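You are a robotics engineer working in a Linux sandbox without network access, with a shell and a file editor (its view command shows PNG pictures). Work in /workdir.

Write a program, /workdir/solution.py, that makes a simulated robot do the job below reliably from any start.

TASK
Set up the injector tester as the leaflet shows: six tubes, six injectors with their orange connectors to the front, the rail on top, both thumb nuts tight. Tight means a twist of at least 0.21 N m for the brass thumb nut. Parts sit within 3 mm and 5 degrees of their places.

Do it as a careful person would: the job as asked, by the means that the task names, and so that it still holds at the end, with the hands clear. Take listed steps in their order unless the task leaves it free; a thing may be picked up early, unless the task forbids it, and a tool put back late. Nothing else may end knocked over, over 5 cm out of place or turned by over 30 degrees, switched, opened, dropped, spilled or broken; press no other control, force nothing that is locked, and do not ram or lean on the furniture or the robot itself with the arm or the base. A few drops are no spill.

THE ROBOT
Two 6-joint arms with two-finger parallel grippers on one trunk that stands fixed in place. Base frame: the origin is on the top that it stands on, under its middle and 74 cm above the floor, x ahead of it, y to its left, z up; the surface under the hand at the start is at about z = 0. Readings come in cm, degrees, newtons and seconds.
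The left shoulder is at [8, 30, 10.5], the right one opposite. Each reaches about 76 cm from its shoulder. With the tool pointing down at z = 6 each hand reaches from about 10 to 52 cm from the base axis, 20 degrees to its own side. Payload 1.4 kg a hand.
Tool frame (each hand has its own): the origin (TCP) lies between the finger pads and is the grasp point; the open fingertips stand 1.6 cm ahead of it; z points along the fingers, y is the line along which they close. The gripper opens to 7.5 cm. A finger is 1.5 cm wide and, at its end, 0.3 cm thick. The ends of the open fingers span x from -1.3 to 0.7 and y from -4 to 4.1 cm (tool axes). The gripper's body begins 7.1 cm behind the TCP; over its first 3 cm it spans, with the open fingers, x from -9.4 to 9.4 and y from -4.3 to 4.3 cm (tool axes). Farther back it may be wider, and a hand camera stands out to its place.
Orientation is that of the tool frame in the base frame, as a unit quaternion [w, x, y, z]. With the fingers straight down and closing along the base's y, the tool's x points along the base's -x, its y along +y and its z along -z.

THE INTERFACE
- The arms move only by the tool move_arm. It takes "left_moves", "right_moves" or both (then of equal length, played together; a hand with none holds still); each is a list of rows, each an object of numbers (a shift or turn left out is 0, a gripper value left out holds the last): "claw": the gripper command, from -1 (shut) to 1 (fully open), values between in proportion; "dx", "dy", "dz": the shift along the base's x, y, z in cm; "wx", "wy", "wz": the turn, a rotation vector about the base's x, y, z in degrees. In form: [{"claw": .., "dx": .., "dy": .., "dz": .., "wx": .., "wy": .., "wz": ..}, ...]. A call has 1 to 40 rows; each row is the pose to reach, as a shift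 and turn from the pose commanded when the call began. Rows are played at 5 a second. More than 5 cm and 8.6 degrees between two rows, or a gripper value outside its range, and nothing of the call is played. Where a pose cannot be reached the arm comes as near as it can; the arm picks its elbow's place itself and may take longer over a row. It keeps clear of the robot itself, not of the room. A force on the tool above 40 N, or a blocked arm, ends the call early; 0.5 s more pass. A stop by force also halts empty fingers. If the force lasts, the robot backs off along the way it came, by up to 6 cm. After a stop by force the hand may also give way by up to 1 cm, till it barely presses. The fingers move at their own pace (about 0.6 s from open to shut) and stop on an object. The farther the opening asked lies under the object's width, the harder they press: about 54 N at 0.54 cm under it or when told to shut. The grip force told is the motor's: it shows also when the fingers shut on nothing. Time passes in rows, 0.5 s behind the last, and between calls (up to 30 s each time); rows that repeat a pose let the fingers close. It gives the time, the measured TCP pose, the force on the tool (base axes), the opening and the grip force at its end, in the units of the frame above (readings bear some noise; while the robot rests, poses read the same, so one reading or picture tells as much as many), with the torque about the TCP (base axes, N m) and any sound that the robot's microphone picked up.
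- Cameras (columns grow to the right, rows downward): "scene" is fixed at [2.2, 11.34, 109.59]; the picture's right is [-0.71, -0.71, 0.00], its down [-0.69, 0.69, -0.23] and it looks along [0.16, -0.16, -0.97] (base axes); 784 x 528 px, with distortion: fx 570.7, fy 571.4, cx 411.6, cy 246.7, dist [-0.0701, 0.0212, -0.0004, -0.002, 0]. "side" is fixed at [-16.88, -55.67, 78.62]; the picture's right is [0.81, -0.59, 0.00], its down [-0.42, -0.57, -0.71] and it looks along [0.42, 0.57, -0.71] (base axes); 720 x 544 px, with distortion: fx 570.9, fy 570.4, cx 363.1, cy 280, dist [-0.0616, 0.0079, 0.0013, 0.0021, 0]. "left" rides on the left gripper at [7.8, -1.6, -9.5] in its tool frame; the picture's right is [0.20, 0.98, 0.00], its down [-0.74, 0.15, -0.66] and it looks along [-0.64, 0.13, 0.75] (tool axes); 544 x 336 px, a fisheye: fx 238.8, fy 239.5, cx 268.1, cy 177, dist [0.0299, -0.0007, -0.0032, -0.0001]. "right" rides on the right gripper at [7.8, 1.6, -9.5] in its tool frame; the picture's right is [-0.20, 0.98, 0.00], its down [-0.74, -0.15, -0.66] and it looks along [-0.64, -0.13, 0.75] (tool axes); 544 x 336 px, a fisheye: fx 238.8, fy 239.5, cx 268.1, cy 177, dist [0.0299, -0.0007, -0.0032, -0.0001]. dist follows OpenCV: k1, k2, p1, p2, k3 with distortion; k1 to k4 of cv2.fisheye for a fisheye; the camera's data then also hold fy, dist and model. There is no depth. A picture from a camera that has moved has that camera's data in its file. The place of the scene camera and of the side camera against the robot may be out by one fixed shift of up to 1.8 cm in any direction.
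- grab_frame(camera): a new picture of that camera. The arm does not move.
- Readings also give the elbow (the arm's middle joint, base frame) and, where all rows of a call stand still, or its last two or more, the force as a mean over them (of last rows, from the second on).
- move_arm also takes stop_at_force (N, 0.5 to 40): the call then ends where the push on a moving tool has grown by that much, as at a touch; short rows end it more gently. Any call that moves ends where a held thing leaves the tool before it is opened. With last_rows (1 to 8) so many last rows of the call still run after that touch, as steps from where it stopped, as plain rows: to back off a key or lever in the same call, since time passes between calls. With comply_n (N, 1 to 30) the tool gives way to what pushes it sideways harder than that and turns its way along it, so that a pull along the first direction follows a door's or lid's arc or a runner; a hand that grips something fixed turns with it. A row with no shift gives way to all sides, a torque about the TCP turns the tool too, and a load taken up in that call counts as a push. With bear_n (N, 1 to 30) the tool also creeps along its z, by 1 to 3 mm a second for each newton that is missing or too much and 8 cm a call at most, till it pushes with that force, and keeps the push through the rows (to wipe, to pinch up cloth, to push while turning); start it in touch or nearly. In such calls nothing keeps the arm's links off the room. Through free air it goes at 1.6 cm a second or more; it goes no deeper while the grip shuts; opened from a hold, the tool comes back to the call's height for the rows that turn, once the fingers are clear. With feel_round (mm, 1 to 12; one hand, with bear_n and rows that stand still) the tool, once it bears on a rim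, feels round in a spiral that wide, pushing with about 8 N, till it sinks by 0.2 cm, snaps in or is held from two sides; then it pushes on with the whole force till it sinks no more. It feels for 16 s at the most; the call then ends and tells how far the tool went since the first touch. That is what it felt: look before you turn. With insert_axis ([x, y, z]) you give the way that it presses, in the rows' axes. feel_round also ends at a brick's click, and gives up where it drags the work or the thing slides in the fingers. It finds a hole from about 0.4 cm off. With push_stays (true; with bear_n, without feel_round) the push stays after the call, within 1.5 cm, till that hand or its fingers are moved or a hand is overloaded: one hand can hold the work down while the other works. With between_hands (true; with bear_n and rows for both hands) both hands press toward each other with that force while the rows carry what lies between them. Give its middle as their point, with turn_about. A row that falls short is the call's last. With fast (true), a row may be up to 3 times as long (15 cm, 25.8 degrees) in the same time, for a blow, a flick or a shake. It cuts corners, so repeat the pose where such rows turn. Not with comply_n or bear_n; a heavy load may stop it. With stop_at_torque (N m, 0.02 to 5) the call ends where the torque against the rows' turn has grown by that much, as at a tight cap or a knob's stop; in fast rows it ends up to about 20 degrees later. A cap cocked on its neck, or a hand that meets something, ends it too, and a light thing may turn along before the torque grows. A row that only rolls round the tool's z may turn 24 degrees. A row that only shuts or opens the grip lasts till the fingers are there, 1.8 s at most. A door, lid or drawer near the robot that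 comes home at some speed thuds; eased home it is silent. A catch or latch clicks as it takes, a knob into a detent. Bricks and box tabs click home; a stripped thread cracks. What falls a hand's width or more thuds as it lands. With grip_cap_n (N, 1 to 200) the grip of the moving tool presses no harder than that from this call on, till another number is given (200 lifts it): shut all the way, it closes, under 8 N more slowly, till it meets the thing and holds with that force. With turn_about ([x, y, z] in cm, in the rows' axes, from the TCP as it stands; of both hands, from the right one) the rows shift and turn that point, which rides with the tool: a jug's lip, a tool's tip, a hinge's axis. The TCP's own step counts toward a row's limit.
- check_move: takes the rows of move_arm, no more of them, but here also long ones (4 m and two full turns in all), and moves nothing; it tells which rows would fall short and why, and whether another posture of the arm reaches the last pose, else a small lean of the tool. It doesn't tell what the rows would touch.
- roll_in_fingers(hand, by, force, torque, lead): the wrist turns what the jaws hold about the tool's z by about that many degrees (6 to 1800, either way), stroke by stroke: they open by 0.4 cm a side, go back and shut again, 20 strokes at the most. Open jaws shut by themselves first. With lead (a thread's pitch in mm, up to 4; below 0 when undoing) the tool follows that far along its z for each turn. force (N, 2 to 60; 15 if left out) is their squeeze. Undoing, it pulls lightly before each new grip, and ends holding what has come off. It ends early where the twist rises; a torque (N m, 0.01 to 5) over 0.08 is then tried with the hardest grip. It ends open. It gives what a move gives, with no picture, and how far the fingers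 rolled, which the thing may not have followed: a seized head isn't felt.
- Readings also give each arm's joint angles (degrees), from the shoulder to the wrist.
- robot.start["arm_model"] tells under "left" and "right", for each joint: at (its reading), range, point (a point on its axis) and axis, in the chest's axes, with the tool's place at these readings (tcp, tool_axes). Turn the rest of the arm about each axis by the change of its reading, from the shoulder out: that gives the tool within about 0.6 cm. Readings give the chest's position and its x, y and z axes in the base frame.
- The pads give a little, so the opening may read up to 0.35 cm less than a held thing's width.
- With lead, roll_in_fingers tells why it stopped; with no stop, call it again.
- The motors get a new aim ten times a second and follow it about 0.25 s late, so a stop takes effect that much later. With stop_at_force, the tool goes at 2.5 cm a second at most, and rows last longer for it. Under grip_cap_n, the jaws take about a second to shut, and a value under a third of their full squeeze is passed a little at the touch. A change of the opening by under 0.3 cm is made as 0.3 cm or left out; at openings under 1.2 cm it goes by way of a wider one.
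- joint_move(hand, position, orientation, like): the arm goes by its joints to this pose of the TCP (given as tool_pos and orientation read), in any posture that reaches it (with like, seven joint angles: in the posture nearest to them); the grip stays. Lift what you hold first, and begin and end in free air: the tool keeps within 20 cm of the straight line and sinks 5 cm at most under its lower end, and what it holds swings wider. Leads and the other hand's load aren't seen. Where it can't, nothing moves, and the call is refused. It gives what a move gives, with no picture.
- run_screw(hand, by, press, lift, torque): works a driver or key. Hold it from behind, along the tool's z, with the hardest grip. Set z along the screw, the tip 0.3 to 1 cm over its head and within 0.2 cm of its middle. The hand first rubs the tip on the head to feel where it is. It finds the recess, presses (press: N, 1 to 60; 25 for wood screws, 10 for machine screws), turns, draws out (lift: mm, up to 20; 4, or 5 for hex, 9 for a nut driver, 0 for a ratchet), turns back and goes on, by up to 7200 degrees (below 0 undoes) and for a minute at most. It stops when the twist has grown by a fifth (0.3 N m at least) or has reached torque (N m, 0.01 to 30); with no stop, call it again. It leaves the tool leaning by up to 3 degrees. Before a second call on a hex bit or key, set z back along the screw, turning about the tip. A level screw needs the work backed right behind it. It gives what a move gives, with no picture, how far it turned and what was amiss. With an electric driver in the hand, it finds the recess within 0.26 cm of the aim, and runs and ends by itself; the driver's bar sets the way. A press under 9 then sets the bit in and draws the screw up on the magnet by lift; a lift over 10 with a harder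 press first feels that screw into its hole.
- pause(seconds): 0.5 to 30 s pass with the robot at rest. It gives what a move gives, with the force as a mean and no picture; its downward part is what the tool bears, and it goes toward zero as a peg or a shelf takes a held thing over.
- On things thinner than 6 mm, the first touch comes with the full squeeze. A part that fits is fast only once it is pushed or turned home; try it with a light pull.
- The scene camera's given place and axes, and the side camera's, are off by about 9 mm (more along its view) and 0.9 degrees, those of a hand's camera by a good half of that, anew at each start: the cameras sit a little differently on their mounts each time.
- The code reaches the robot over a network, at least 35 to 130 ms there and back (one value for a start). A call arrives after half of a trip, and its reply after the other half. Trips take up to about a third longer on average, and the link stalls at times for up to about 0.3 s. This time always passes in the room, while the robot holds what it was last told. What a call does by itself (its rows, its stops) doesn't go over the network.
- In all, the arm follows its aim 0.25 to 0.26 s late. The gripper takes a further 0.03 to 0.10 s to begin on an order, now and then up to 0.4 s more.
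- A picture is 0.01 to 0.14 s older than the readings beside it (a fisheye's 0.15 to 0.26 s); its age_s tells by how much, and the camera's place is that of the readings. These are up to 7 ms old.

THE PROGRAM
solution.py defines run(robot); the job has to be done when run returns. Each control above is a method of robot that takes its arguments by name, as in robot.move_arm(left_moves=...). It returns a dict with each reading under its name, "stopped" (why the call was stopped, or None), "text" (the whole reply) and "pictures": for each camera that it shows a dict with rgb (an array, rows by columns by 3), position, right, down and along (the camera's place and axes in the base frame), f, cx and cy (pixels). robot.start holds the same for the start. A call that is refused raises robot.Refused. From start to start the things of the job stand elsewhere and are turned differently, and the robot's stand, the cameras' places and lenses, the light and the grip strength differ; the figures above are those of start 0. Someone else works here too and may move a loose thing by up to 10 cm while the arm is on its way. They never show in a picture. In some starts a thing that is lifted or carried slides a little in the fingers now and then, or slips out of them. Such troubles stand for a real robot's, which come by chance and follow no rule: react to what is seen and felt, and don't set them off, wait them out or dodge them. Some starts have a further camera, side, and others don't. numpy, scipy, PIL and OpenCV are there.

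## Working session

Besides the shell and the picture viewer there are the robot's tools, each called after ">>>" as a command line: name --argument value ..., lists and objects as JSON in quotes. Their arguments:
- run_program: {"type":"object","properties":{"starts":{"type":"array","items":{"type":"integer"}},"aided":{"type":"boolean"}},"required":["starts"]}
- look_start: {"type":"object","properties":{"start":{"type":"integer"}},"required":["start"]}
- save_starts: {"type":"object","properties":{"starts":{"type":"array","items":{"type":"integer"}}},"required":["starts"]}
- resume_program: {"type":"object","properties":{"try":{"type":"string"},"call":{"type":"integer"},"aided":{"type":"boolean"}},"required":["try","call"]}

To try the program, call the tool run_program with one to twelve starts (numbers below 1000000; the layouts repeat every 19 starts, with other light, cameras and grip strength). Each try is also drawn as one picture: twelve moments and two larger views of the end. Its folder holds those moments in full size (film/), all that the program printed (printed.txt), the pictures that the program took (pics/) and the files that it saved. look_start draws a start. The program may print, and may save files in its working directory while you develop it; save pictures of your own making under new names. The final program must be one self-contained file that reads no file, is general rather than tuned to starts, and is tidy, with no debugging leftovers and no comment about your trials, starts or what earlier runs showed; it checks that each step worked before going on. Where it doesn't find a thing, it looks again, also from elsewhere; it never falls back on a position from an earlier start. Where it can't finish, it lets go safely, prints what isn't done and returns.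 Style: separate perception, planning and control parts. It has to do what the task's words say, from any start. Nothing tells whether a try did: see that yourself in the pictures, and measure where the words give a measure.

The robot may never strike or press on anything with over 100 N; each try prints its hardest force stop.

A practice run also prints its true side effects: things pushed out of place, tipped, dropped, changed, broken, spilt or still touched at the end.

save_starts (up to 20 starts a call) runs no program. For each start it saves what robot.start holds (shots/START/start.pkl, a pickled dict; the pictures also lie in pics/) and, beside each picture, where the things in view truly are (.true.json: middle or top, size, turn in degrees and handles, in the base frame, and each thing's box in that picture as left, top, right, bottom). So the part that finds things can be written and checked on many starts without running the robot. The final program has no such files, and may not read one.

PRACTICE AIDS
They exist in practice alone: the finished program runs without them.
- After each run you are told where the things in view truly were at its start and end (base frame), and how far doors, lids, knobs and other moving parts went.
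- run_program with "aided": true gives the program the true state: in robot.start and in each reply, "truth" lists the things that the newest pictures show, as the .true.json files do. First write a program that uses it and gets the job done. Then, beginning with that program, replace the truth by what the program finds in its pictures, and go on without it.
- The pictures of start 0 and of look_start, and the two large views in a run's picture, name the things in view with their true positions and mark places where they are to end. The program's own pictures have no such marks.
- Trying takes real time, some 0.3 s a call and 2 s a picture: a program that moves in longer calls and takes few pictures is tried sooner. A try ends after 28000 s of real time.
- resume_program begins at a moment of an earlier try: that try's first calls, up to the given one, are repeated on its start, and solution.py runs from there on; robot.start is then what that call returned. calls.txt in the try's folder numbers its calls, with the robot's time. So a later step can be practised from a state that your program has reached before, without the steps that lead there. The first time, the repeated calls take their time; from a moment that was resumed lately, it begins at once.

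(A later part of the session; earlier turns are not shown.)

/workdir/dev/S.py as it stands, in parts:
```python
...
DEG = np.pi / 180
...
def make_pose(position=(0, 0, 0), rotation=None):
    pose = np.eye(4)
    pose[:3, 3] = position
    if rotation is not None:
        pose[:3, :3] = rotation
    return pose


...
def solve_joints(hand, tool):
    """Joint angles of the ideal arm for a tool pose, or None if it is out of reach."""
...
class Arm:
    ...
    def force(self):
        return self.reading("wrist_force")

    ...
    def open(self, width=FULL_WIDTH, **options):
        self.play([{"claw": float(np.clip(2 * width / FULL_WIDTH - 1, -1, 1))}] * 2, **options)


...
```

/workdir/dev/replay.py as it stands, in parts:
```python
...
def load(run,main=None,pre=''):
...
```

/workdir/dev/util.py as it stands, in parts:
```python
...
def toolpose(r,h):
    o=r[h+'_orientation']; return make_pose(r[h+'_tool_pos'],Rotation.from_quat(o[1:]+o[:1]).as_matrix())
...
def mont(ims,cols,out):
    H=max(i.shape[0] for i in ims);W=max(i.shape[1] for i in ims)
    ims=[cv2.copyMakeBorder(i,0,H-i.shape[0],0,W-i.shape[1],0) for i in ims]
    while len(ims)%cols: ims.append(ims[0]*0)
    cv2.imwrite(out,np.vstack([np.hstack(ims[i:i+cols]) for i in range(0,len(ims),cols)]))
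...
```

```bash
cd /workdir/runs; f(){ sed 's/  */ /g; s/\[ /[/g; s/ \]/]/g; s/0\./\./g'; }; grep -v "look\|survey\|load\|pick\|align\|lifted\|] tube\|mount" 008_start10/notes.txt | f | cut -c1-260 | sed -n '1,14p;20,27p;38,46p'; echo; sed -n '/PLAN injector 0/,/PLAN injector 2/p' 008_start12/notes.txt | grep -v "look\|push" | f | cut -c1-150
```

```text
[42] == PLAN tube 5 left 4.74
[49] gripped 2.92 [. .8 -.1] 52.9
[63] down None left -.26 F [5.3 -8. 8.7] []
[64] held [.05 -.14 .01 -.25 -.08 .27] ([31.5, -16.6, 7.0], -79.0, 0, [2.0, 12.0])
[68] placed .75 [.03 -.01 .04 -.18 .53 .] ([31.5, -16.5, 7.0], -79.0, 0, [2.0, 12.0])
[68] == PLAN tube 0 right 4.67
[78] gripped 2.86 [-2.3 -4.2 -.2] 52.5
[85] down None left -.06 F [4.9 4.3 9.2] []
[86] push [-.07 .11 -.11] [2.8 1.8 8.9] []
[87] push [-.08 .14 -.15] [2.7 1.3 11.2] []
[88] push [-.06 .25 -.18] [3.4 1. 12.1] []
[89] push [-.08 .29 -.21] [3.4 .2 14.6] []
[90] held [.14 .18 -.02 .22 -.41 .31] ([31.5, 6.6, 7.0], 104.0, 1, [2.0, 12.0])
[94] placed .84 [-. .02 .06 -. .19 .] ([31.5, 6.5, 7.0], 104.0, 0, [2.0, 12.0])
[122] == PLAN tube 3 left 3.99
[128] gripped 2.89 [-.2 -.3 .] 52.8
[141] down stop left -.06 F [2.9 -4.6 4.9] []
[142] held [.04 -.1 -.02 -.48 .24 .16] ([31.5, -7.3, 7.0], -108.0, 0, [2.0, 12.0])
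[146] placed .88 [.03 . -.03 -.11 .31 -.] ([31.5, -7.3, 7.0], -108.0, 0, [2.0, 12.0])
[146] == PLAN tube 2 left 4.06
[153] gripped 2.92 [3. .3 1.4] 53.0
[159] down None left -.07 F [.4 -1.4 6.2] []
[210] push [.11 -.07 -.01] [-3.6 -2.1 9.3] []
[211] push [.1 -.06 -.04] [-5.5 -2.7 8.9] []
[212] push [.09 -.07 -.09] [-5.9 -2.6 13.4] []
[213] push [.09 -.08 -.1] [-7. -4.3 12.] []
[214] push [.08 -.09 -.13] [-7.3 -4.2 15.] []
[215] push [.08 -.1 -.15] [-8.7 -4.8 16.] []
[216] push [.08 -.11 -.17] [-8.2 -5.3 16.4] []
[217] push [.12 -.12 -.23] [-1.2 -6.1 2.3] []
[218] held [.24 .1 -.11 .43 -1.78 -.01] ([3.7, 6.5, 13.8], -89.0, 2, [1.3, 17.3])

[179] == PLAN injector 0 right 7.67
[185] pick injector .79 152 [-.3 .04 .01 -.06 .05 -8.16]
[187] pick injector .63 154 [-.21 -.11 -.05 -.05 .07 1.3]
[189] pick injector .69 140 [-.08 -.06 . .02 .06 -3.13]
[190] gripped 1.79 [-.2 1.7 -.2] 51.8
[191] lifted 1.79 [1.5 -.5 -1.2]
[192] load .38 136 [.01 -.04 . .07 .04 .04] SLID .64 [.24 -.07 -.13 -4.67 3.43 -4.]
[195] load .57 147 [. -. -. -. . .02] or .59 [-.12 -.01 .09 -.33 -1.15 -.31]
[195] tube .83 133 [.15 .05 1.56]
[195] tube .83 133 [.15 .05 1.56]
[195] align [.08 -.3 -.18 -.21 .11 .21]
[197] load .57 147 [. -. . . . .03] or .57 [-.15 -.01 .12 -.46 -1.24 -.4]
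[197] tube .83 127 [.19 .05 1.56]
[197] tube .83 127 [.19 .05 1.56]
[197] align [.08 .05 .47 .35 -.09 .32]
[199] load .57 147 [-. -. -. -.01 .01 .] or .59 [-.21 -.02 .16 -.85 -1.42 -.69]
[199] tube .85 128 [.16 .06 1.56]
[199] tube .85 128 [.16 .06 1.56]
[199] align [-.09 -.07 -.15 -.21 .05 .08]
[201] load .57 147 [. -. -. -.02 .01 -.] or .57 [-.18 -.01 .14 -.9 -1.31 -.71]
[201] tube .83 126 [.13 .06 1.57]
[201] tube .83 126 [.13 .06 1.57]
[201] align [-.02 .12 .08 .21 -.09 .01]
[203] load .57 147 [. . -. .02 -. .02] or .57 [-.22 -.01 .18 -.23 -1.53 -.11]
[203] tube .88 128 [.14 .04 1.58]
[203] tube .88 128 [.14 .04 1.58]
[203] align [-.01 . -.3 -.27 .05 .08]
[204] down stop left 1.60 F [1.5 1.2 .5] []
[205] feel [.11 .02 1.12] [3.5 12.1 13.6] ['the right tool went since the first touch: [.04, .01, -.04]']
[206] down2 None left .78 F [-1.3 2.8 19.5]
[210] load .61 147 [-. . -. -.11 .02 -.06] or .57 [-.13 -.01 .11 -.8 -.46 -.45]
[210] held [1.31 .75 .74 6.25 -7.66 -2.52] ([32.1, 16.9, 15.3], -92.0, 14, [11.5, 19.0])
[214] placed .12 [.01 -.02 .5 .19 .37 .02] ([38.3, 14.6, .9], -3.0, 90, [-.2, 2.0])
[214] == PLAN injector 1 right 5.76
[218] pick injector .75 144 [1.03 -.24 .01 .02 -.01 -9.77]
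[220] pick injector .60 149 [-.19 .02 .09 .04 .04 -.29]
[222] pick injector .62 157 [-.16 -.02 .06 .04 -.01 .54]
[224] gripped 1.78 [1.7 -.5 .1] 51.8
[225] lifted 1.78 [-1.6 .3 -2.2]
[226] load .30 151 [-.04 -.01 -.01 .33 .07 .48] SLID .58 [-.17 -.08 .09 -2.78 2.9 -3.72]
[229] load .60 150 [-.01 . . -. .02 -.] or .63 [-.06 -. .07 -.05 .11 -.14]
[229] tube .90 140 [-.01 .11 1.62]
[229] tube .90 140 [-.01 .11 1.62]
[229] align [.04 .12 -.11 -.15 .34 .4]
[231] load .56 151 [-. . . -.03 .01 -.05] or .59 [-.04 -. .05 -.09 .09 -.19]
[231] tube .89 132 [.01 .1 1.62]
[231] tube .89 132 [.01 .1 1.62]
[231] align [.04 .09 .4 .51 .04 -.14]
[233] load .59 151 [-. -. . -.01 .02 -.02] or .60 [-.03 -.01 .05 .11 .23 -.05]
[233] tube .89 141 [-. .11 1.62]
[233] tube .89 141 [-. .11 1.62]
[233] align [-.07 -.16 -.35 -.37 .04 -.12]
[235] load .60 151 [-. . . -.02 .01 -.04] or .61 [-.04 -. .05 -.02 .06 -.17]
[235] tube .89 134 [-. .1 1.62]
[235] tube .89 134 [-. .1 1.62]
[235] align [.02 .04 .11 .22 -.22 .06]
[236] down stop left 1.63 F [-3.4 -9. -5.] []
[237] feel [.14 .11 1.29] [-3.7 -1.8 14.2] ['the right tool went since the first touch: [-.07, .06, -.05]']
[238] down2 None left .46 F [-7.5 -6.2 22.2]
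[240] load .52 147 [-.02 -.01 -. .15 .06 .18] SLID .66 [-.35 -.05 .3 1. -1.02 1.03]
[240] held [1.16 .11 .38 .84 -5.93 -1.84] ([31.6, 11.9, 15.3], -91.0, 9, [11.7, 19.0])
[244] placed .12 [.02 .05 .11 -1.14 .12 -.02] ([38.3, 14.6, .9], -3.0, 90, [-.2, 2.0])
[244] == PLAN injector 2 right 5.04
```

```bash
cd /workdir/dev
cat > crops.py <<'E'
import sys,cv2,numpy as np,os
from util import mont
x0,y0,w,h,sc,cols=[float(a) for a in sys.argv[1].split(',')];ims=[]
if os.path.exists('/workdir/v/a.png'): os.remove('/workdir/v/a.png')
for f in sys.argv[2:]:
    a=cv2.resize(cv2.imread(f)[int(y0):int(y0+h),int(x0):int(x0+w)],None,fx=sc,fy=sc,interpolation=cv2.INTER_AREA if sc<1 else cv2.INTER_CUBIC);cv2.putText(a,os.path.basename(f)[1:-4],(3,12),0,.45,(0,255,255));ims.append(a)
mont(ims,int(cols),'/workdir/v/a.png')
E
R=../runs/008_start12; python3 crops.py 380,230,330,380,1.1,4 $R/o018[59]* $R/o0192* $R/o0203* $R/o022[269]* $R/o0240*
```

```text
(no output)
```

View /workdir/v/a.png

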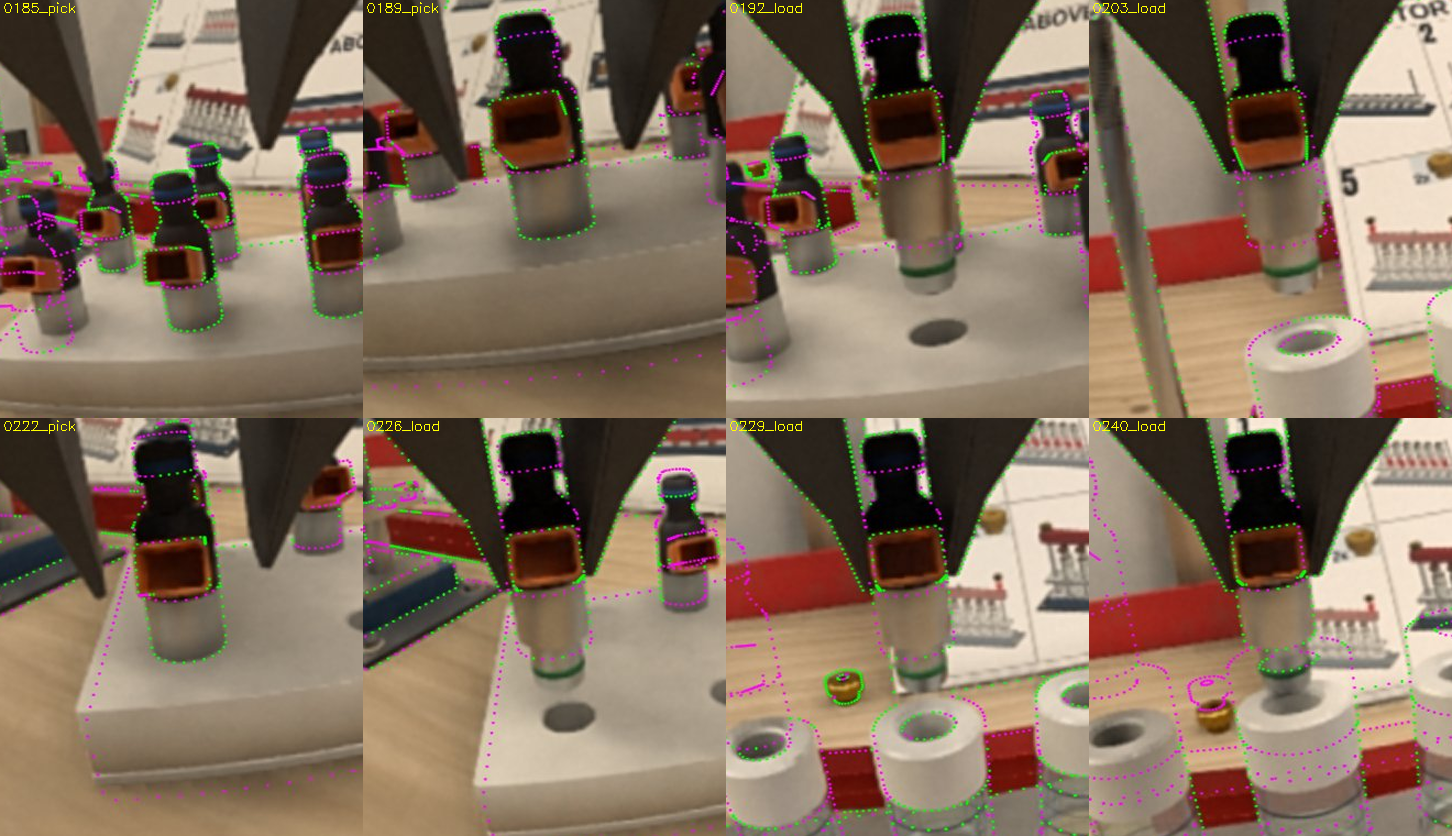

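```bash
cd /workdir/dev; cat > trk.py <<'E'
from util import *
import sys
np.set_printoptions(precision=2)
L=pickle.load(open(f'../runs/{sys.argv[1]}/log.pkl','rb'));h=sys.argv[2];a,b=int(sys.argv[3]),int(sys.argv[4])
last=L[0][2];C=toolpose(last,h)
for i,(n,kw,r,dt) in enumerate(L):
    if n=='move_arm' and h+'_moves' in kw:
        row=kw[h+'_moves'][-1];d=np.array([row.get(k,0) for k in('dx','dy','dz','wx','wy','wz')],float)
        C0=C;C=make_pose(C[:3,3]+d[:3],Rotation.from_rotvec(d[3:]*DEG).as_matrix()@C[:3,:3]);T=toolpose(r,h);T0=toolpose(last,h)
        if a<=i<=b:
            q=lambda X:solve_joints(h,X)/DEG
            print(i,len(kw[h+'_moves']),'dq',(q(C)-q(C0)).round(1),'miss',(q(T)-q(T0)-q(C)+q(C0)).round(1),'lag',(q(T)-q(C)).round(1),T[:3,3]-C[:3,3])
    if h+'_tool_pos' in r: last=r
E
python3 trk.py 008_start12 right 179 203 | sed 's/  */ /g; s/\[ /[/g; s/ \]/]/g'; sed -n '/PLAN injector 0/,/PLAN injector 2/p' ../runs/008_start12/notes.txt | grep look | sed 's/  */ /g; s/\[ /[/g; s/ \]/]/g' | head -22
```

```text
182 36 dq [63.3 -4.3 38.1 -1.1 -47.4 -98.4] miss [-0.4 0. -0. 0.5 0.5 -0.3] lag [-0.4 0.5 -0.6 0.7 0.4 -0.4] [-0.1 -0.23 0.05]
183 3 dq [0.1 0.6 4.7 -5.3 -0.3 -0.4] miss [-0. 0. 0.1 0.3 -0.1 -0.7] lag [-0.4 0.5 -0.5 1. 0.3 -1.1] [-0.12 -0.16 0.05]
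184 2 dq [0. 0. 0. 0. 0. 0.] miss [0.1 0.1 -0. -0. -0. -0.1] lag [-0.3 0.6 -0.6 1. 0.3 -1.1] [-0.09 -0.14 0.03]
186 6 dq [15.5 -9.1 16.5 -32.9 3.2 34.5] miss [-0.1 -0.4 0.4 -0.4 -0.6 0.3] lag [-0.5 0.2 -0.2 0.5 -0.4 -0.9] [-0.05 -0.08 0.03]
188 2 dq [-1. 1.6 -1.2 2.1 -0.6 -3.1] miss [0.1 0.2 -0. -0.4 0.3 0.4] lag [-0.4 0.4 -0.2 0.1 -0.1 -0.4] [0.04 -0.17 -0.02]
190 2 dq [0. 0. 0. 0. 0. 0.] miss [0.2 -0.3 0.1 -0.2 0.1 0.5] lag [-0.2 0.1 -0.1 -0.1 0.1 0.] [0.05 -0.12 0.02]
191 3 dq [-0. -1.9 -6. 7.9 -0. -0.] miss [-0. 0.3 0. 0. -0.1 -0.1] lag [-0.2 0.4 -0.1 -0.1 -0. -0.1] [0.05 -0.1 -0.07]
193 36 dq [66.2 44. -74. 19.3 60.2 79.6] miss [-0.1 -1.1 0.9 0.1 -0.5 -0.3] lag [-0.3 -0.7 0.8 0.1 -0.5 -0.4] [-0.23 -0.31 -0.]
194 17 dq [33.9 25.9 -25.6 -1.8 30.7 41.9] miss [0.2 -0. -0. -0.3 0.2 0.3] lag [-0.1 -0.7 0.7 -0.2 -0.3 -0.2] [-0.07 -0.16 0.17]
196 2 dq [-0.2 -1.3 2.7 -1.5 -0.2 -0.5] miss [-0. 0.2 0.6 -0.2 0.2 0.3] lag [-0.1 -0.5 1.3 -0.4 -0.1 0.2] [-0.04 -0.18 -0.24]
198 2 dq [-0.1 -0.2 -0.6 0.1 -0.2 -0.5] miss [-0. 0.3 -0.9 0.4 -0. 0.1] lag [-0.1 -0.2 0.4 -0. -0.1 0.3] [0.02 -0.11 -0.11]
200 2 dq [0.1 -0.3 0.7 -0.3 0. -0.] miss [-0. 0. 0.1 0.1 -0. 0.] lag [-0.1 -0.2 0.5 0.1 -0.1 0.3] [0.01 -0.17 -0.2]
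202 2 dq [0.1 0.1 -0.4 0.1 0.1 0.1] miss [-0. 0.1 -0.8 0.5 -0. 0.1] lag [-0.1 -0. -0.3 0.6 -0.2 0.3] [0.01 -0.13 0.1]
[185] look right 463 0.62 [-0.11 -0.1 0.01 0.17 -0.41 0.36]
[192] look right 476 0.68 [-0. 0.03 -0.03 -0.14 -0.25 0.17]
[195] look right 95 0.96 [0.04 0.21 -0.06 -0.09 0. 0.08]
[197] look right 114 0.80 [0.08 0.11 -0.03 0.01 0.06 -0.03]
[199] look right 105 0.81 [0.04 0.06 -0.02 -0.01 0.03 -0.]
[201] look right 112 0.83 [0.01 -0. -0.01 0.01 0.02 -0.01]
[203] look right 109 0.78 [0.01 -0.08 -0. 0.05 0.02 -0.03]
[210] look right 119 0.60 [0.05 -0.04 0.03 -0.19 0.08 0.4]
[214] look right 486 0.91 [0.02 -0.1 0.07 -0.04 -0.14 -0.08]
[218] look right 424 0.73 [0.04 -0.05 -0. 0.05 -0.12 0.23]
[220] look right 385 0.69 [0. -0.04 0. -0.03 -0.13 0.18]
[222] look right 386 0.71 [0.03 -0.02 0.01 -0.06 -0.08 0.1]
[226] look right 499 0.72 [0.02 -0.02 0.02 0.07 0.03 0.12]
[229] look right 273 0.81 [0.01 0.06 -0.06 -0.08 -0.09 0.01]
[231] look right 275 0.77 [0.06 0.05 -0.03 -0.01 -0.02 -0.1]
[233] look right 256 0.81 [0. 0.07 -0.05 -0.04 -0.07 -0.11]
[235] look right 279 0.80 [0.01 0.05 -0.02 -0.09 -0.05 -0.05]
[240] look right 284 0.55 [0.03 0.09 0.05 -0.3 -0.15 0.14]
[244] look right 461 0.84 [-0.01 -0.1 0.06 0.04 -0.18 0.01]
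```

```bash
cd /workdir && ls dev dev/src runs && wc -l dev/src/*.py
```

```text
dev:
R.py
S.py
ba0.py
ba1.py
base.py
cal2.py
cam.py
crops.py
ed.py
fing.pkl
fing.py
fing2.py
geo.py
hook.py
k.py
kfit.py
kfit2.py
kin.py
kin0.py
lay.py
lib0.py
mk.sh
mont.py
o1
o2
ortho.py
p1.py
p2.py
p3.py
p4.py
p5.py
p6.py
replay.py
show0.py
shp.py
src
stand1.pkl
stand1.py
stand2.pkl
stand2.py
stands.pkl
t0.py
t_det.py
t_plan.py
t_stand.py
trk.py
util.py
world.py
z1.py

dev/src:
00_head.py
10_kin.py
20_solid.py
25_models.py
26_things.py
30_picture.py
40_fit.py
50_calib.py
55_survey.py
57_bench.py
60_space.py
62_grasp.py
70_arm.py
75_eyes.py
80_job.py

runs:
002_start0
003_start0
003_start19
003_start38
004_start0
005_start1
006_start1
006_start7
007_start10
008_start10
008_start12
  102 dev/src/00_head.py
   74 dev/src/10_kin.py
  143 dev/src/20_solid.py
   39 dev/src/25_models.py
   33 dev/src/26_things.py
  107 dev/src/30_picture.py
  157 dev/src/40_fit.py
  105 dev/src/50_calib.py
  130 dev/src/55_survey.py
   80 dev/src/57_bench.py
  128 dev/src/60_space.py
  103 dev/src/62_grasp.py
  124 dev/src/70_arm.py
  106 dev/src/75_eyes.py
  105 dev/src/80_job.py
 1536 total
```

```bash
cd /workdir/dev && cat src/00_head.py src/10_kin.py src/20_solid.py src/25_models.py src/26_things.py
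```

```text
"""Sets up the injector tester: six tubes, six injectors, the rail and two thumb nuts.

The file has four parts:
  geometry    rigid poses, the arms' kinematics and the shapes of the things
  perception  finding things in pictures, and calibrating the arms against the stand
  planning    choice of arm, grasp and free paths
  control     moving the arms, and the steps of the job with their checks

Lengths are in cm, forces in N, and angles in radians unless a name says otherwise.
A pose is a 4 x 4 matrix; a twist is a shift and a rotation vector in a pose's own axes.
"""
import functools
import itertools

import cv2
import numpy as np
from scipy.linalg import block_diag
from scipy.spatial.distance import cdist
from scipy.spatial.transform import Rotation

DEG = np.pi / 180
HANDS = ("left", "right")
SIDE = {"left": 1, "right": -1}
UP = np.array([0.0, 0.0, 1.0])


# ======================================================================================
# Geometry: poses
# ======================================================================================

def rot_x(a):
    c, s = np.cos(a), np.sin(a)
    return np.array([[1, 0, 0], [0, c, -s], [0, s, c]])


def rot_y(a):
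    c, s = np.cos(a), np.sin(a)
    return np.array([[c, 0, s], [0, 1, 0], [-s, 0, c]])


def rot_z(a):
    c, s = np.cos(a), np.sin(a)
    return np.array([[c, -s, 0], [s, c, 0], [0, 0, 1]])


def make_pose(position=(0, 0, 0), rotation=None):
    pose = np.eye(4)
    pose[:3, 3] = position
    if rotation is not None:
        pose[:3, :3] = rotation
    return pose


def inverse(pose):
    back = pose[:3, :3].T
    return make_pose(-back @ pose[:3, 3], back)


def transform(pose, points):
    return np.asarray(points, float) @ pose[:3, :3].T + pose[:3, 3]


def shifted(pose, shift):
    return make_pose(pose[:3, 3] + shift, pose[:3, :3])


def from_twist(twist):
    return make_pose(twist[:3], cv2.Rodrigues(np.array(twist[3:], float))[0])


def twist_between(start, end):
    step = inverse(start) @ end
    return np.r_[step[:3, 3], Rotation.from_matrix(step[:3, :3]).as_rotvec()]


def adjoint(pose):
    """Turns a twist in a pose's own axes into the same motion in the axes that the pose is given in."""
    turn = pose[:3, :3]
    return np.block([[turn, np.cross(pose[:3, 3], turn.T).T], [np.zeros((3, 3)), turn]])


def unit(vectors):
    return vectors / (np.linalg.norm(vectors, axis=-1, keepdims=True) + 1e-12)


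def wrap(angle):
    return (angle + np.pi) % (2 * np.pi) - np.pi


def yaw_of(pose):
    return np.arctan2(pose[1, 0] - pose[0, 1], pose[0, 0] + pose[1, 1])


def tilt_of(pose):
    return np.arccos(np.clip(pose[2, 2], -1, 1))


def spread(shift, turn_deg):
    """Covariance of a twist from standard deviations (one for all axes, or one for each)."""
    return np.diag(np.r_[np.ones(3) * shift, np.ones(3) * turn_deg * DEG] ** 2 + 1e-10)


# ======================================================================================
# Geometry: kinematics
# ======================================================================================

JOINT_RANGE = DEG * np.array([[-148, 173], [-88, 118], [26, 175], [-88, 88], [2, 178], [-118, 118]])
SHOULDER_OUT = 2.0
UPPER_ARM = 26.4
FOREARM = np.array([24.5, 0.0, 6.0])
WRIST_DROP = 7.4
WRIST_TO_TCP = np.array([4.4, 0.0, 16.63])
TOOL_DOWN = np.diag([-1.0, 1.0, -1.0])


def arm_base(hand):
    return np.array([6.0, 30.0 * SIDE[hand], 10.5])


def arm_chain(hand, joints):
    """Points on the six joint axes, the axes, and the tool's pose."""
    side = SIDE[hand]
    turn = rot_z(-side * joints[0])
    across = turn[:, 1]
    shoulder = arm_base(hand) + SHOULDER_OUT * turn[:, 0]
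    turn = turn @ rot_y(joints[1])
    elbow = shoulder + UPPER_ARM * turn[:, 2]
    turn = turn @ rot_y(joints[2] - np.pi / 2)
    knuckle = elbow + turn @ FOREARM
    turn = turn @ rot_y(joints[3] - np.pi / 2)
    wrist = knuckle - WRIST_DROP * turn[:, 2]
    swing = side * turn[:, 0]
    turn = turn @ rot_x(side * (joints[4] - np.pi / 2)) @ rot_z(side * joints[5])
    points = np.array([arm_base(hand), shoulder, elbow, knuckle, wrist, wrist])
    axes = np.array([-side * UP, across, across, across, swing, side * turn[:, 2]])
    turn = turn @ TOOL_DOWN
    return points, axes, make_pose(wrist + turn @ WRIST_TO_TCP, turn)


def solve_joints(hand, tool):
    """Joint angles of the ideal arm for a tool pose, or None if it is out of reach."""
    side = SIDE[hand]
    wrist = transform(tool, -WRIST_TO_TCP) - arm_base(hand)
    heading = np.arctan2(wrist[1], wrist[0])
    m = rot_z(-heading) @ tool[:3, :3] @ TOOL_DOWN
    swing = np.arcsin(np.clip(-m[1, 2], -1, 1))
    pitch = np.arctan2(m[0, 2], m[2, 2])
    roll = np.arctan2(m[1, 0], m[1, 1])
    out = np.hypot(wrist[0], wrist[1]) - SHOULDER_OUT + WRIST_DROP * np.sin(pitch)
    up = wrist[2] + WRIST_DROP * np.cos(pitch)
    span, fore = np.hypot(out, up), np.hypot(FOREARM[0], FOREARM[2])
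    if not 5 < span < UPPER_ARM + fore:
        return None
    lift = np.arctan2(out, up) - np.arccos((UPPER_ARM**2 + span**2 - fore**2) / (2 * UPPER_ARM * span))
    bend = (np.arccos((span**2 - UPPER_ARM**2 - fore**2) / (2 * UPPER_ARM * fore))
            + np.arctan2(FOREARM[2], FOREARM[0]))
    return np.array([-side * heading, lift, bend, pitch - lift - bend + np.pi,
                     np.pi / 2 + side * swing, side * roll])


def joint_slack(joints):
    """Degrees that the joints have left; below 0 if one is past its end or there are no such joints."""
    if joints is None:
        return -90.0
    return min((joints - JOINT_RANGE[:, 0]).min(), (JOINT_RANGE[:, 1] - joints).min()) / DEG


def camera_mount(hand):
    """Design pose of a hand's camera in its tool frame."""
    side = SIDE[hand]
    along = unit(np.array([-0.643, 0.133 * side, 0.7545]))
    right = unit(np.array([0.202 * side, 0.979, 0.0]))
    down = unit(np.cross(along, right))
    return make_pose([7.785, -1.614 * side, -9.505], np.c_[np.cross(down, along), down, along])


# ======================================================================================
# Geometry: shapes
# ======================================================================================

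class Solid:
    """A convex solid lofted between two polygons. With a paint, its outline can be sought."""

    def __init__(self, lower, upper, paint=None, step=0.3):
        lower, upper = np.array(lower, float), np.array(upper, float)
        self.corners = np.vstack([lower, upper])
        self.centre = self.corners.mean(0)
        self.radius = np.linalg.norm(self.corners - self.centre, axis=1).max()
        self.paint = paint
        n = len(lower)
        lower_next, upper_next = np.roll(lower, -1, 0), np.roll(upper, -1, 0)
        normals = unit(np.vstack([np.cross(upper_next - lower, upper - lower_next),
                                  np.cross(lower, lower_next).sum(0),
                                  np.cross(upper, upper_next).sum(0)]))
        middles = np.vstack([(lower + upper + lower_next + upper_next) / 4, lower.mean(0), upper.mean(0)])
        self.normals = normals * np.sign(np.sum(normals * (middles - self.centre), 1))[:, None]
        self.offsets = np.sum(self.normals * middles, 1)
        points, tangents, faces = [], [], []
        for i in range(n):
            for a, b, other in ((lower[i], lower_next[i], n), (upper[i], upper_next[i], n + 1),
                                (lower[i], upper[i], (i - 1) % n)):
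                count = max(1, round(np.linalg.norm(b - a) / step))
                points += [a + (b - a) * (k + 0.5) / count for k in range(count)]
                tangents += [unit(b - a)] * count
                faces += [(i, other)] * count
        self.points, self.tangents, self.faces = np.array(points), np.array(tangents), np.array(faces)

    def outline(self, eye):
        """Points of the silhouette seen from eye, its directions, and directions that lead outside."""
        facing = (self.normals @ eye > self.offsets)[self.faces]
        rim = facing[:, 0] != facing[:, 1]
        points, tangents = self.points[rim], self.tangents[rim]
        outward = unit(np.cross(tangents, points - eye))
        return points, tangents, outward * np.sign(np.sum(outward * (points - self.centre), 1))[:, None]

    def hides(self, eye, points, margin):
        """Which points the solid, grown by margin, hides from eye."""
        rays = points - eye
        along = np.clip(rays @ (self.centre - eye) / np.sum(rays * rays, 1), 0, 1)
        hidden = np.linalg.norm(eye + along[:, None] * rays - self.centre, axis=1) < self.radius + margin
        if hidden.any():
            room = self.offsets + margin - self.normals @ eye
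            rate = rays[hidden] @ self.normals.T + 1e-12
            cut = room / rate
            hidden[hidden] = np.where(rate < 0, cut, 0).max(1) < np.where(rate > 0, cut, 1).min(1, initial=1)
        return hidden

    def distance(self, points):
        """About how far points lie outside the solid."""
        return (points @ self.normals.T - self.offsets).max(1)


class Ring:
    """The rim of a hole in a face that looks along +z; its far side shows lower by depth."""

    def __init__(self, centre, radius, paint, depth=0.0, count=24):
        angles = np.arange(count) * 2 * np.pi / count
        self.outward = np.c_[np.cos(angles), np.sin(angles), np.zeros(count)]
        self.points = centre + radius * self.outward
        self.points = np.vstack([self.points, self.points - depth * UP])
        self.outward = np.vstack([self.outward, self.outward])
        self.paint = paint

    def outline(self, eye):
        to_eye = unit(eye - self.points)
        near = np.sum(to_eye * self.outward, 1) > 0
        seen = (to_eye[:, 2] > 0.2) & (near == (np.arange(len(near)) < len(near) // 2))
        return self.points[seen], np.cross(UP, self.outward[seen]), self.outward[seen]


class Graduation(Ring):
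    """A thin dark line round a glass, which shows only from near and from the side."""

    def __init__(self, height, radius):
        super().__init__(height * UP, radius, "line", count=20)

    def outline(self, eye):
        to_eye = eye - self.points
        seen = (np.linalg.norm(to_eye, axis=1) < 24) & (np.abs(np.sum(unit(to_eye) * self.outward, 1)) > 0.3)
        seen[len(seen) // 2:] &= np.sum(to_eye * self.outward, 1)[len(seen) // 2:] > 0
        return self.points[seen], np.cross(UP, self.outward[seen]), self.outward[seen]


def rectangle(x0, x1, y0, y1, z):
    return np.array([[x0, y0, z], [x1, y0, z], [x1, y1, z], [x0, y1, z]], float)


def block(half_x, half_y, z0, z1, paint=None, step=0.5):
    return Solid(rectangle(-half_x, half_x, -half_y, half_y, z0),
                 rectangle(-half_x, half_x, -half_y, half_y, z1), paint, step)


def drum(radius, z0, z1, paint=None, y=0.0, top_radius=None, sides=24, step=0.25):
    angles = np.arange(sides) * 2 * np.pi / sides
    circle = 1.004 * np.c_[np.cos(angles), np.sin(angles), np.zeros(sides)]
    return Solid(radius * circle + [0, y, z0], (top_radius or radius) * circle + [0, y, z1], paint, step)


@functools.lru_cache(maxsize=None)
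def surface_points(shape):
    """Points spread over a shape's surface, more densely on small solids and on edges."""
    clouds = []
    for solid in shape:
        if isinstance(solid, Solid):
            spacing = np.clip(solid.radius / 9, 0.9, 2.5)
            low, high = solid.corners.min(0), solid.corners.max(0)
            grid = np.stack(np.meshgrid(*[np.linspace(a, b, int((b - a) / spacing) + 2)
                                          for a, b in zip(low, high)]), -1).reshape(-1, 3)
            heights = grid @ solid.normals.T - solid.offsets
            grid -= heights.max(1)[:, None] * solid.normals[heights.argmax(1)]
            clouds += [solid.corners, solid.points,
                       grid[(np.abs(heights.max(1)) < 0.6 * spacing) & (solid.distance(grid) < 0.02)]]
    points = np.vstack(clouds)
    return points[np.unique(np.floor(points / 0.8), axis=0, return_index=True)[1]]


class Body:
    """A shape (a tuple of solids and rings) at a pose, with the covariance of that pose."""

    def __init__(self, shape, pose, cov=None):
        self.shape, self.pose, self.cov = shape, pose, cov

    @property
    def position(self):
        return self.pose[:3, 3]

    @property
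    def solids(self):
        return [piece for piece in self.shape if isinstance(piece, Solid)]

    @property
    def surface(self):
        return transform(self.pose, surface_points(self.shape))

    def distance(self, points):
        local = transform(inverse(self.pose), points)
        return np.min([solid.distance(local) for solid in self.solids], axis=0)


FINGER_SECTIONS = np.array([
    [[-0.52, 0.01, 1.58], [0.59, 0.01, 1.59], [0.63, 0.28, 1.60], [-0.45, 0.28, 1.60]],
    [[-2.44, 0.05, -0.63], [0.71, 0.04, -0.83], [0.67, 0.75, -1.17], [-2.80, 0.71, -1.00]],
    [[-6.53, 0.35, -5.17], [0.55, 0.33, -5.25], [0.65, 2.53, -5.38], [-6.50, 2.54, -5.20]]])


@functools.lru_cache(maxsize=None)
def gripper_shape(hand, width):
    """The fingers at an opening, their slide and the gripper's body, in the tool frame."""
    side, half, shape = SIDE[hand], width / 2, []
    for way, root in ((side, -6.87), (-side, -6.15)):
        sections = np.array([*FINGER_SECTIONS, FINGER_SECTIONS[2] * [1, 1, 0] + [0, 0, root]])
        sections = (sections + [0, half, 0]) * [1, way, 1]
        shape += [Solid(a, b, "black", 0.2) for a, b in zip(sections, sections[1:])]
    slide = [rectangle(-1, 0.75, side * (half - 3.54), side * (half + 1), z) for z in (-6.39, -7.2)]
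    housing = [rectangle(-9.4, 0.75, -max(half + 2, 4.6), max(half + 2, 4.6), z) for z in (-6.8, -11)]
    return (*shape, Solid(*slide, "black"), Solid(*housing))


def row_of_balls(start, end, radius, count):
    return np.c_[np.linspace(start, end, count), np.full(count, radius)]


HAND_BALLS = {hand: np.vstack([row_of_balls([-4.4, 0, -11], [-4.4, 0, -19], 3.8, 4),
                               row_of_balls([0, 0, -14.5], [7, -1.5 * SIDE[hand], -13], 1.8, 4),
                               [8.5, -1.75 * SIDE[hand], -10.6, 2.3]]) for hand in HANDS}
MAST_BALLS = np.vstack([[0, 0, 2, 6.5], row_of_balls([0, 0, 7], [-12, 0, 50], 3.5, 12)])


def arm_balls(hand, joints, tool):
    """Balls (x, y, z, radius) that cover an arm: those of its foot and upper arm, and those beyond."""
    (base, shoulder, elbow, knuckle, wrist, _), axes, _ = arm_chain(hand, joints)
    motor = wrist + 6.5 * SIDE[hand] * axes[4]
    on_hand = HAND_BALLS[hand]
    return (np.vstack([row_of_balls(base * [1, 1, 0], base, 4.5, 4), row_of_balls(shoulder, elbow, 4.0, 9)]),
            np.vstack([row_of_balls((elbow + knuckle) / 2, knuckle, 4.0, 4), row_of_balls(knuckle, motor, 4.3, 3),
                       np.c_[transform(tool, on_hand[:, :3]), on_hand[:, 3]]]))


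# The stand's frame lies under its middle on the bench; x points to its back, y along it to the left.
HOLE_Y = 4.6 * (2.5 - np.arange(6))
STUD_Y = (15.2, -15.2)
FLOOR_Z = 1.95
PLATE_Z = 6.65
STUD_TOP = 20.43

STAND = (block(4.97, 19.48, 0, 0.36, "slate"), block(3.88, 16.94, 0.36, FLOOR_Z, "blue"),
         block(2.66, 17.01, 2.55, 2.6, "steel"), block(2.74, 17.02, PLATE_Z - 0.03, PLATE_Z, "steel"),
         *[drum(0.38, PLATE_Z, STUD_TOP, "any", y, sides=12, step=0.4) for y in STUD_Y],
         *[Ring([0, y, z], 1.57, "any", 0.2) for y in HOLE_Y for z in (2.6, PLATE_Z)])


# A part's frame lies in the middle of its foot, and is turned like the stand's once it is in place.
def connector():
    slant = make_pose([0, 0, 3.56], rot_y(0.38 - np.pi / 2))
    return Solid(*[transform(slant, rectangle(-0.49, 0.49, -0.69, 0.69, z)) for z in (0.5, 2.44)], "orange", 0.15)


TUBE = (drum(1.48, 0, 8.21, "glass"), drum(1.51, 8.21, 10, "white"), Ring([0, 0, 10], 0.74, "any", 0.1),
        *[Graduation(z, 1.49) for z in np.arange(1.06, 8, 1.6)])
INJECTOR = (drum(0.6, 0, 1.6), drum(0.93, 1.6, 3.18, "any"), drum(0.94, 3.18, 4.77, "black"),
            drum(0.94, 4.77, 5.3, "black", top_radius=0.58), drum(0.58, 5.3, 5.8, "black"),
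            drum(0.69, 5.8, 6.57, "black"), drum(0.69, 6.57, 6.78, "black", top_radius=0.55),
            drum(0.71, 5.98, 6.24, "blue"), connector())
RAIL = (block(1.29, 16.78, 0, 2.38, "red", 0.35), drum(0.72, 2.38, 3.1), drum(0.45, 3.1, 4.05, "brass", sides=12),
        *[Ring([0, y, 2.38], 0.46, "shade", count=12) for y in STUD_Y])
NUT = (drum(0.97, 0, 0.78, "brass"), drum(1.38, 0.78, 1.72, "brass"), Ring([0, 0, 1.8], 0.41, "shade", count=12))
HOLDER = (block(5.75, 7.5, 0, 2.2, "white"),)
LEAFLET = (Solid(rectangle(0, 0.4, -21, 21, 0), rectangle(15.1, 15.5, -21, 21, 26.5), "white", 1.0),
           Solid(rectangle(1, 19.3, -12, 12, 0), rectangle(12, 12.4, -12, 12, 20), None, 2.0))
```

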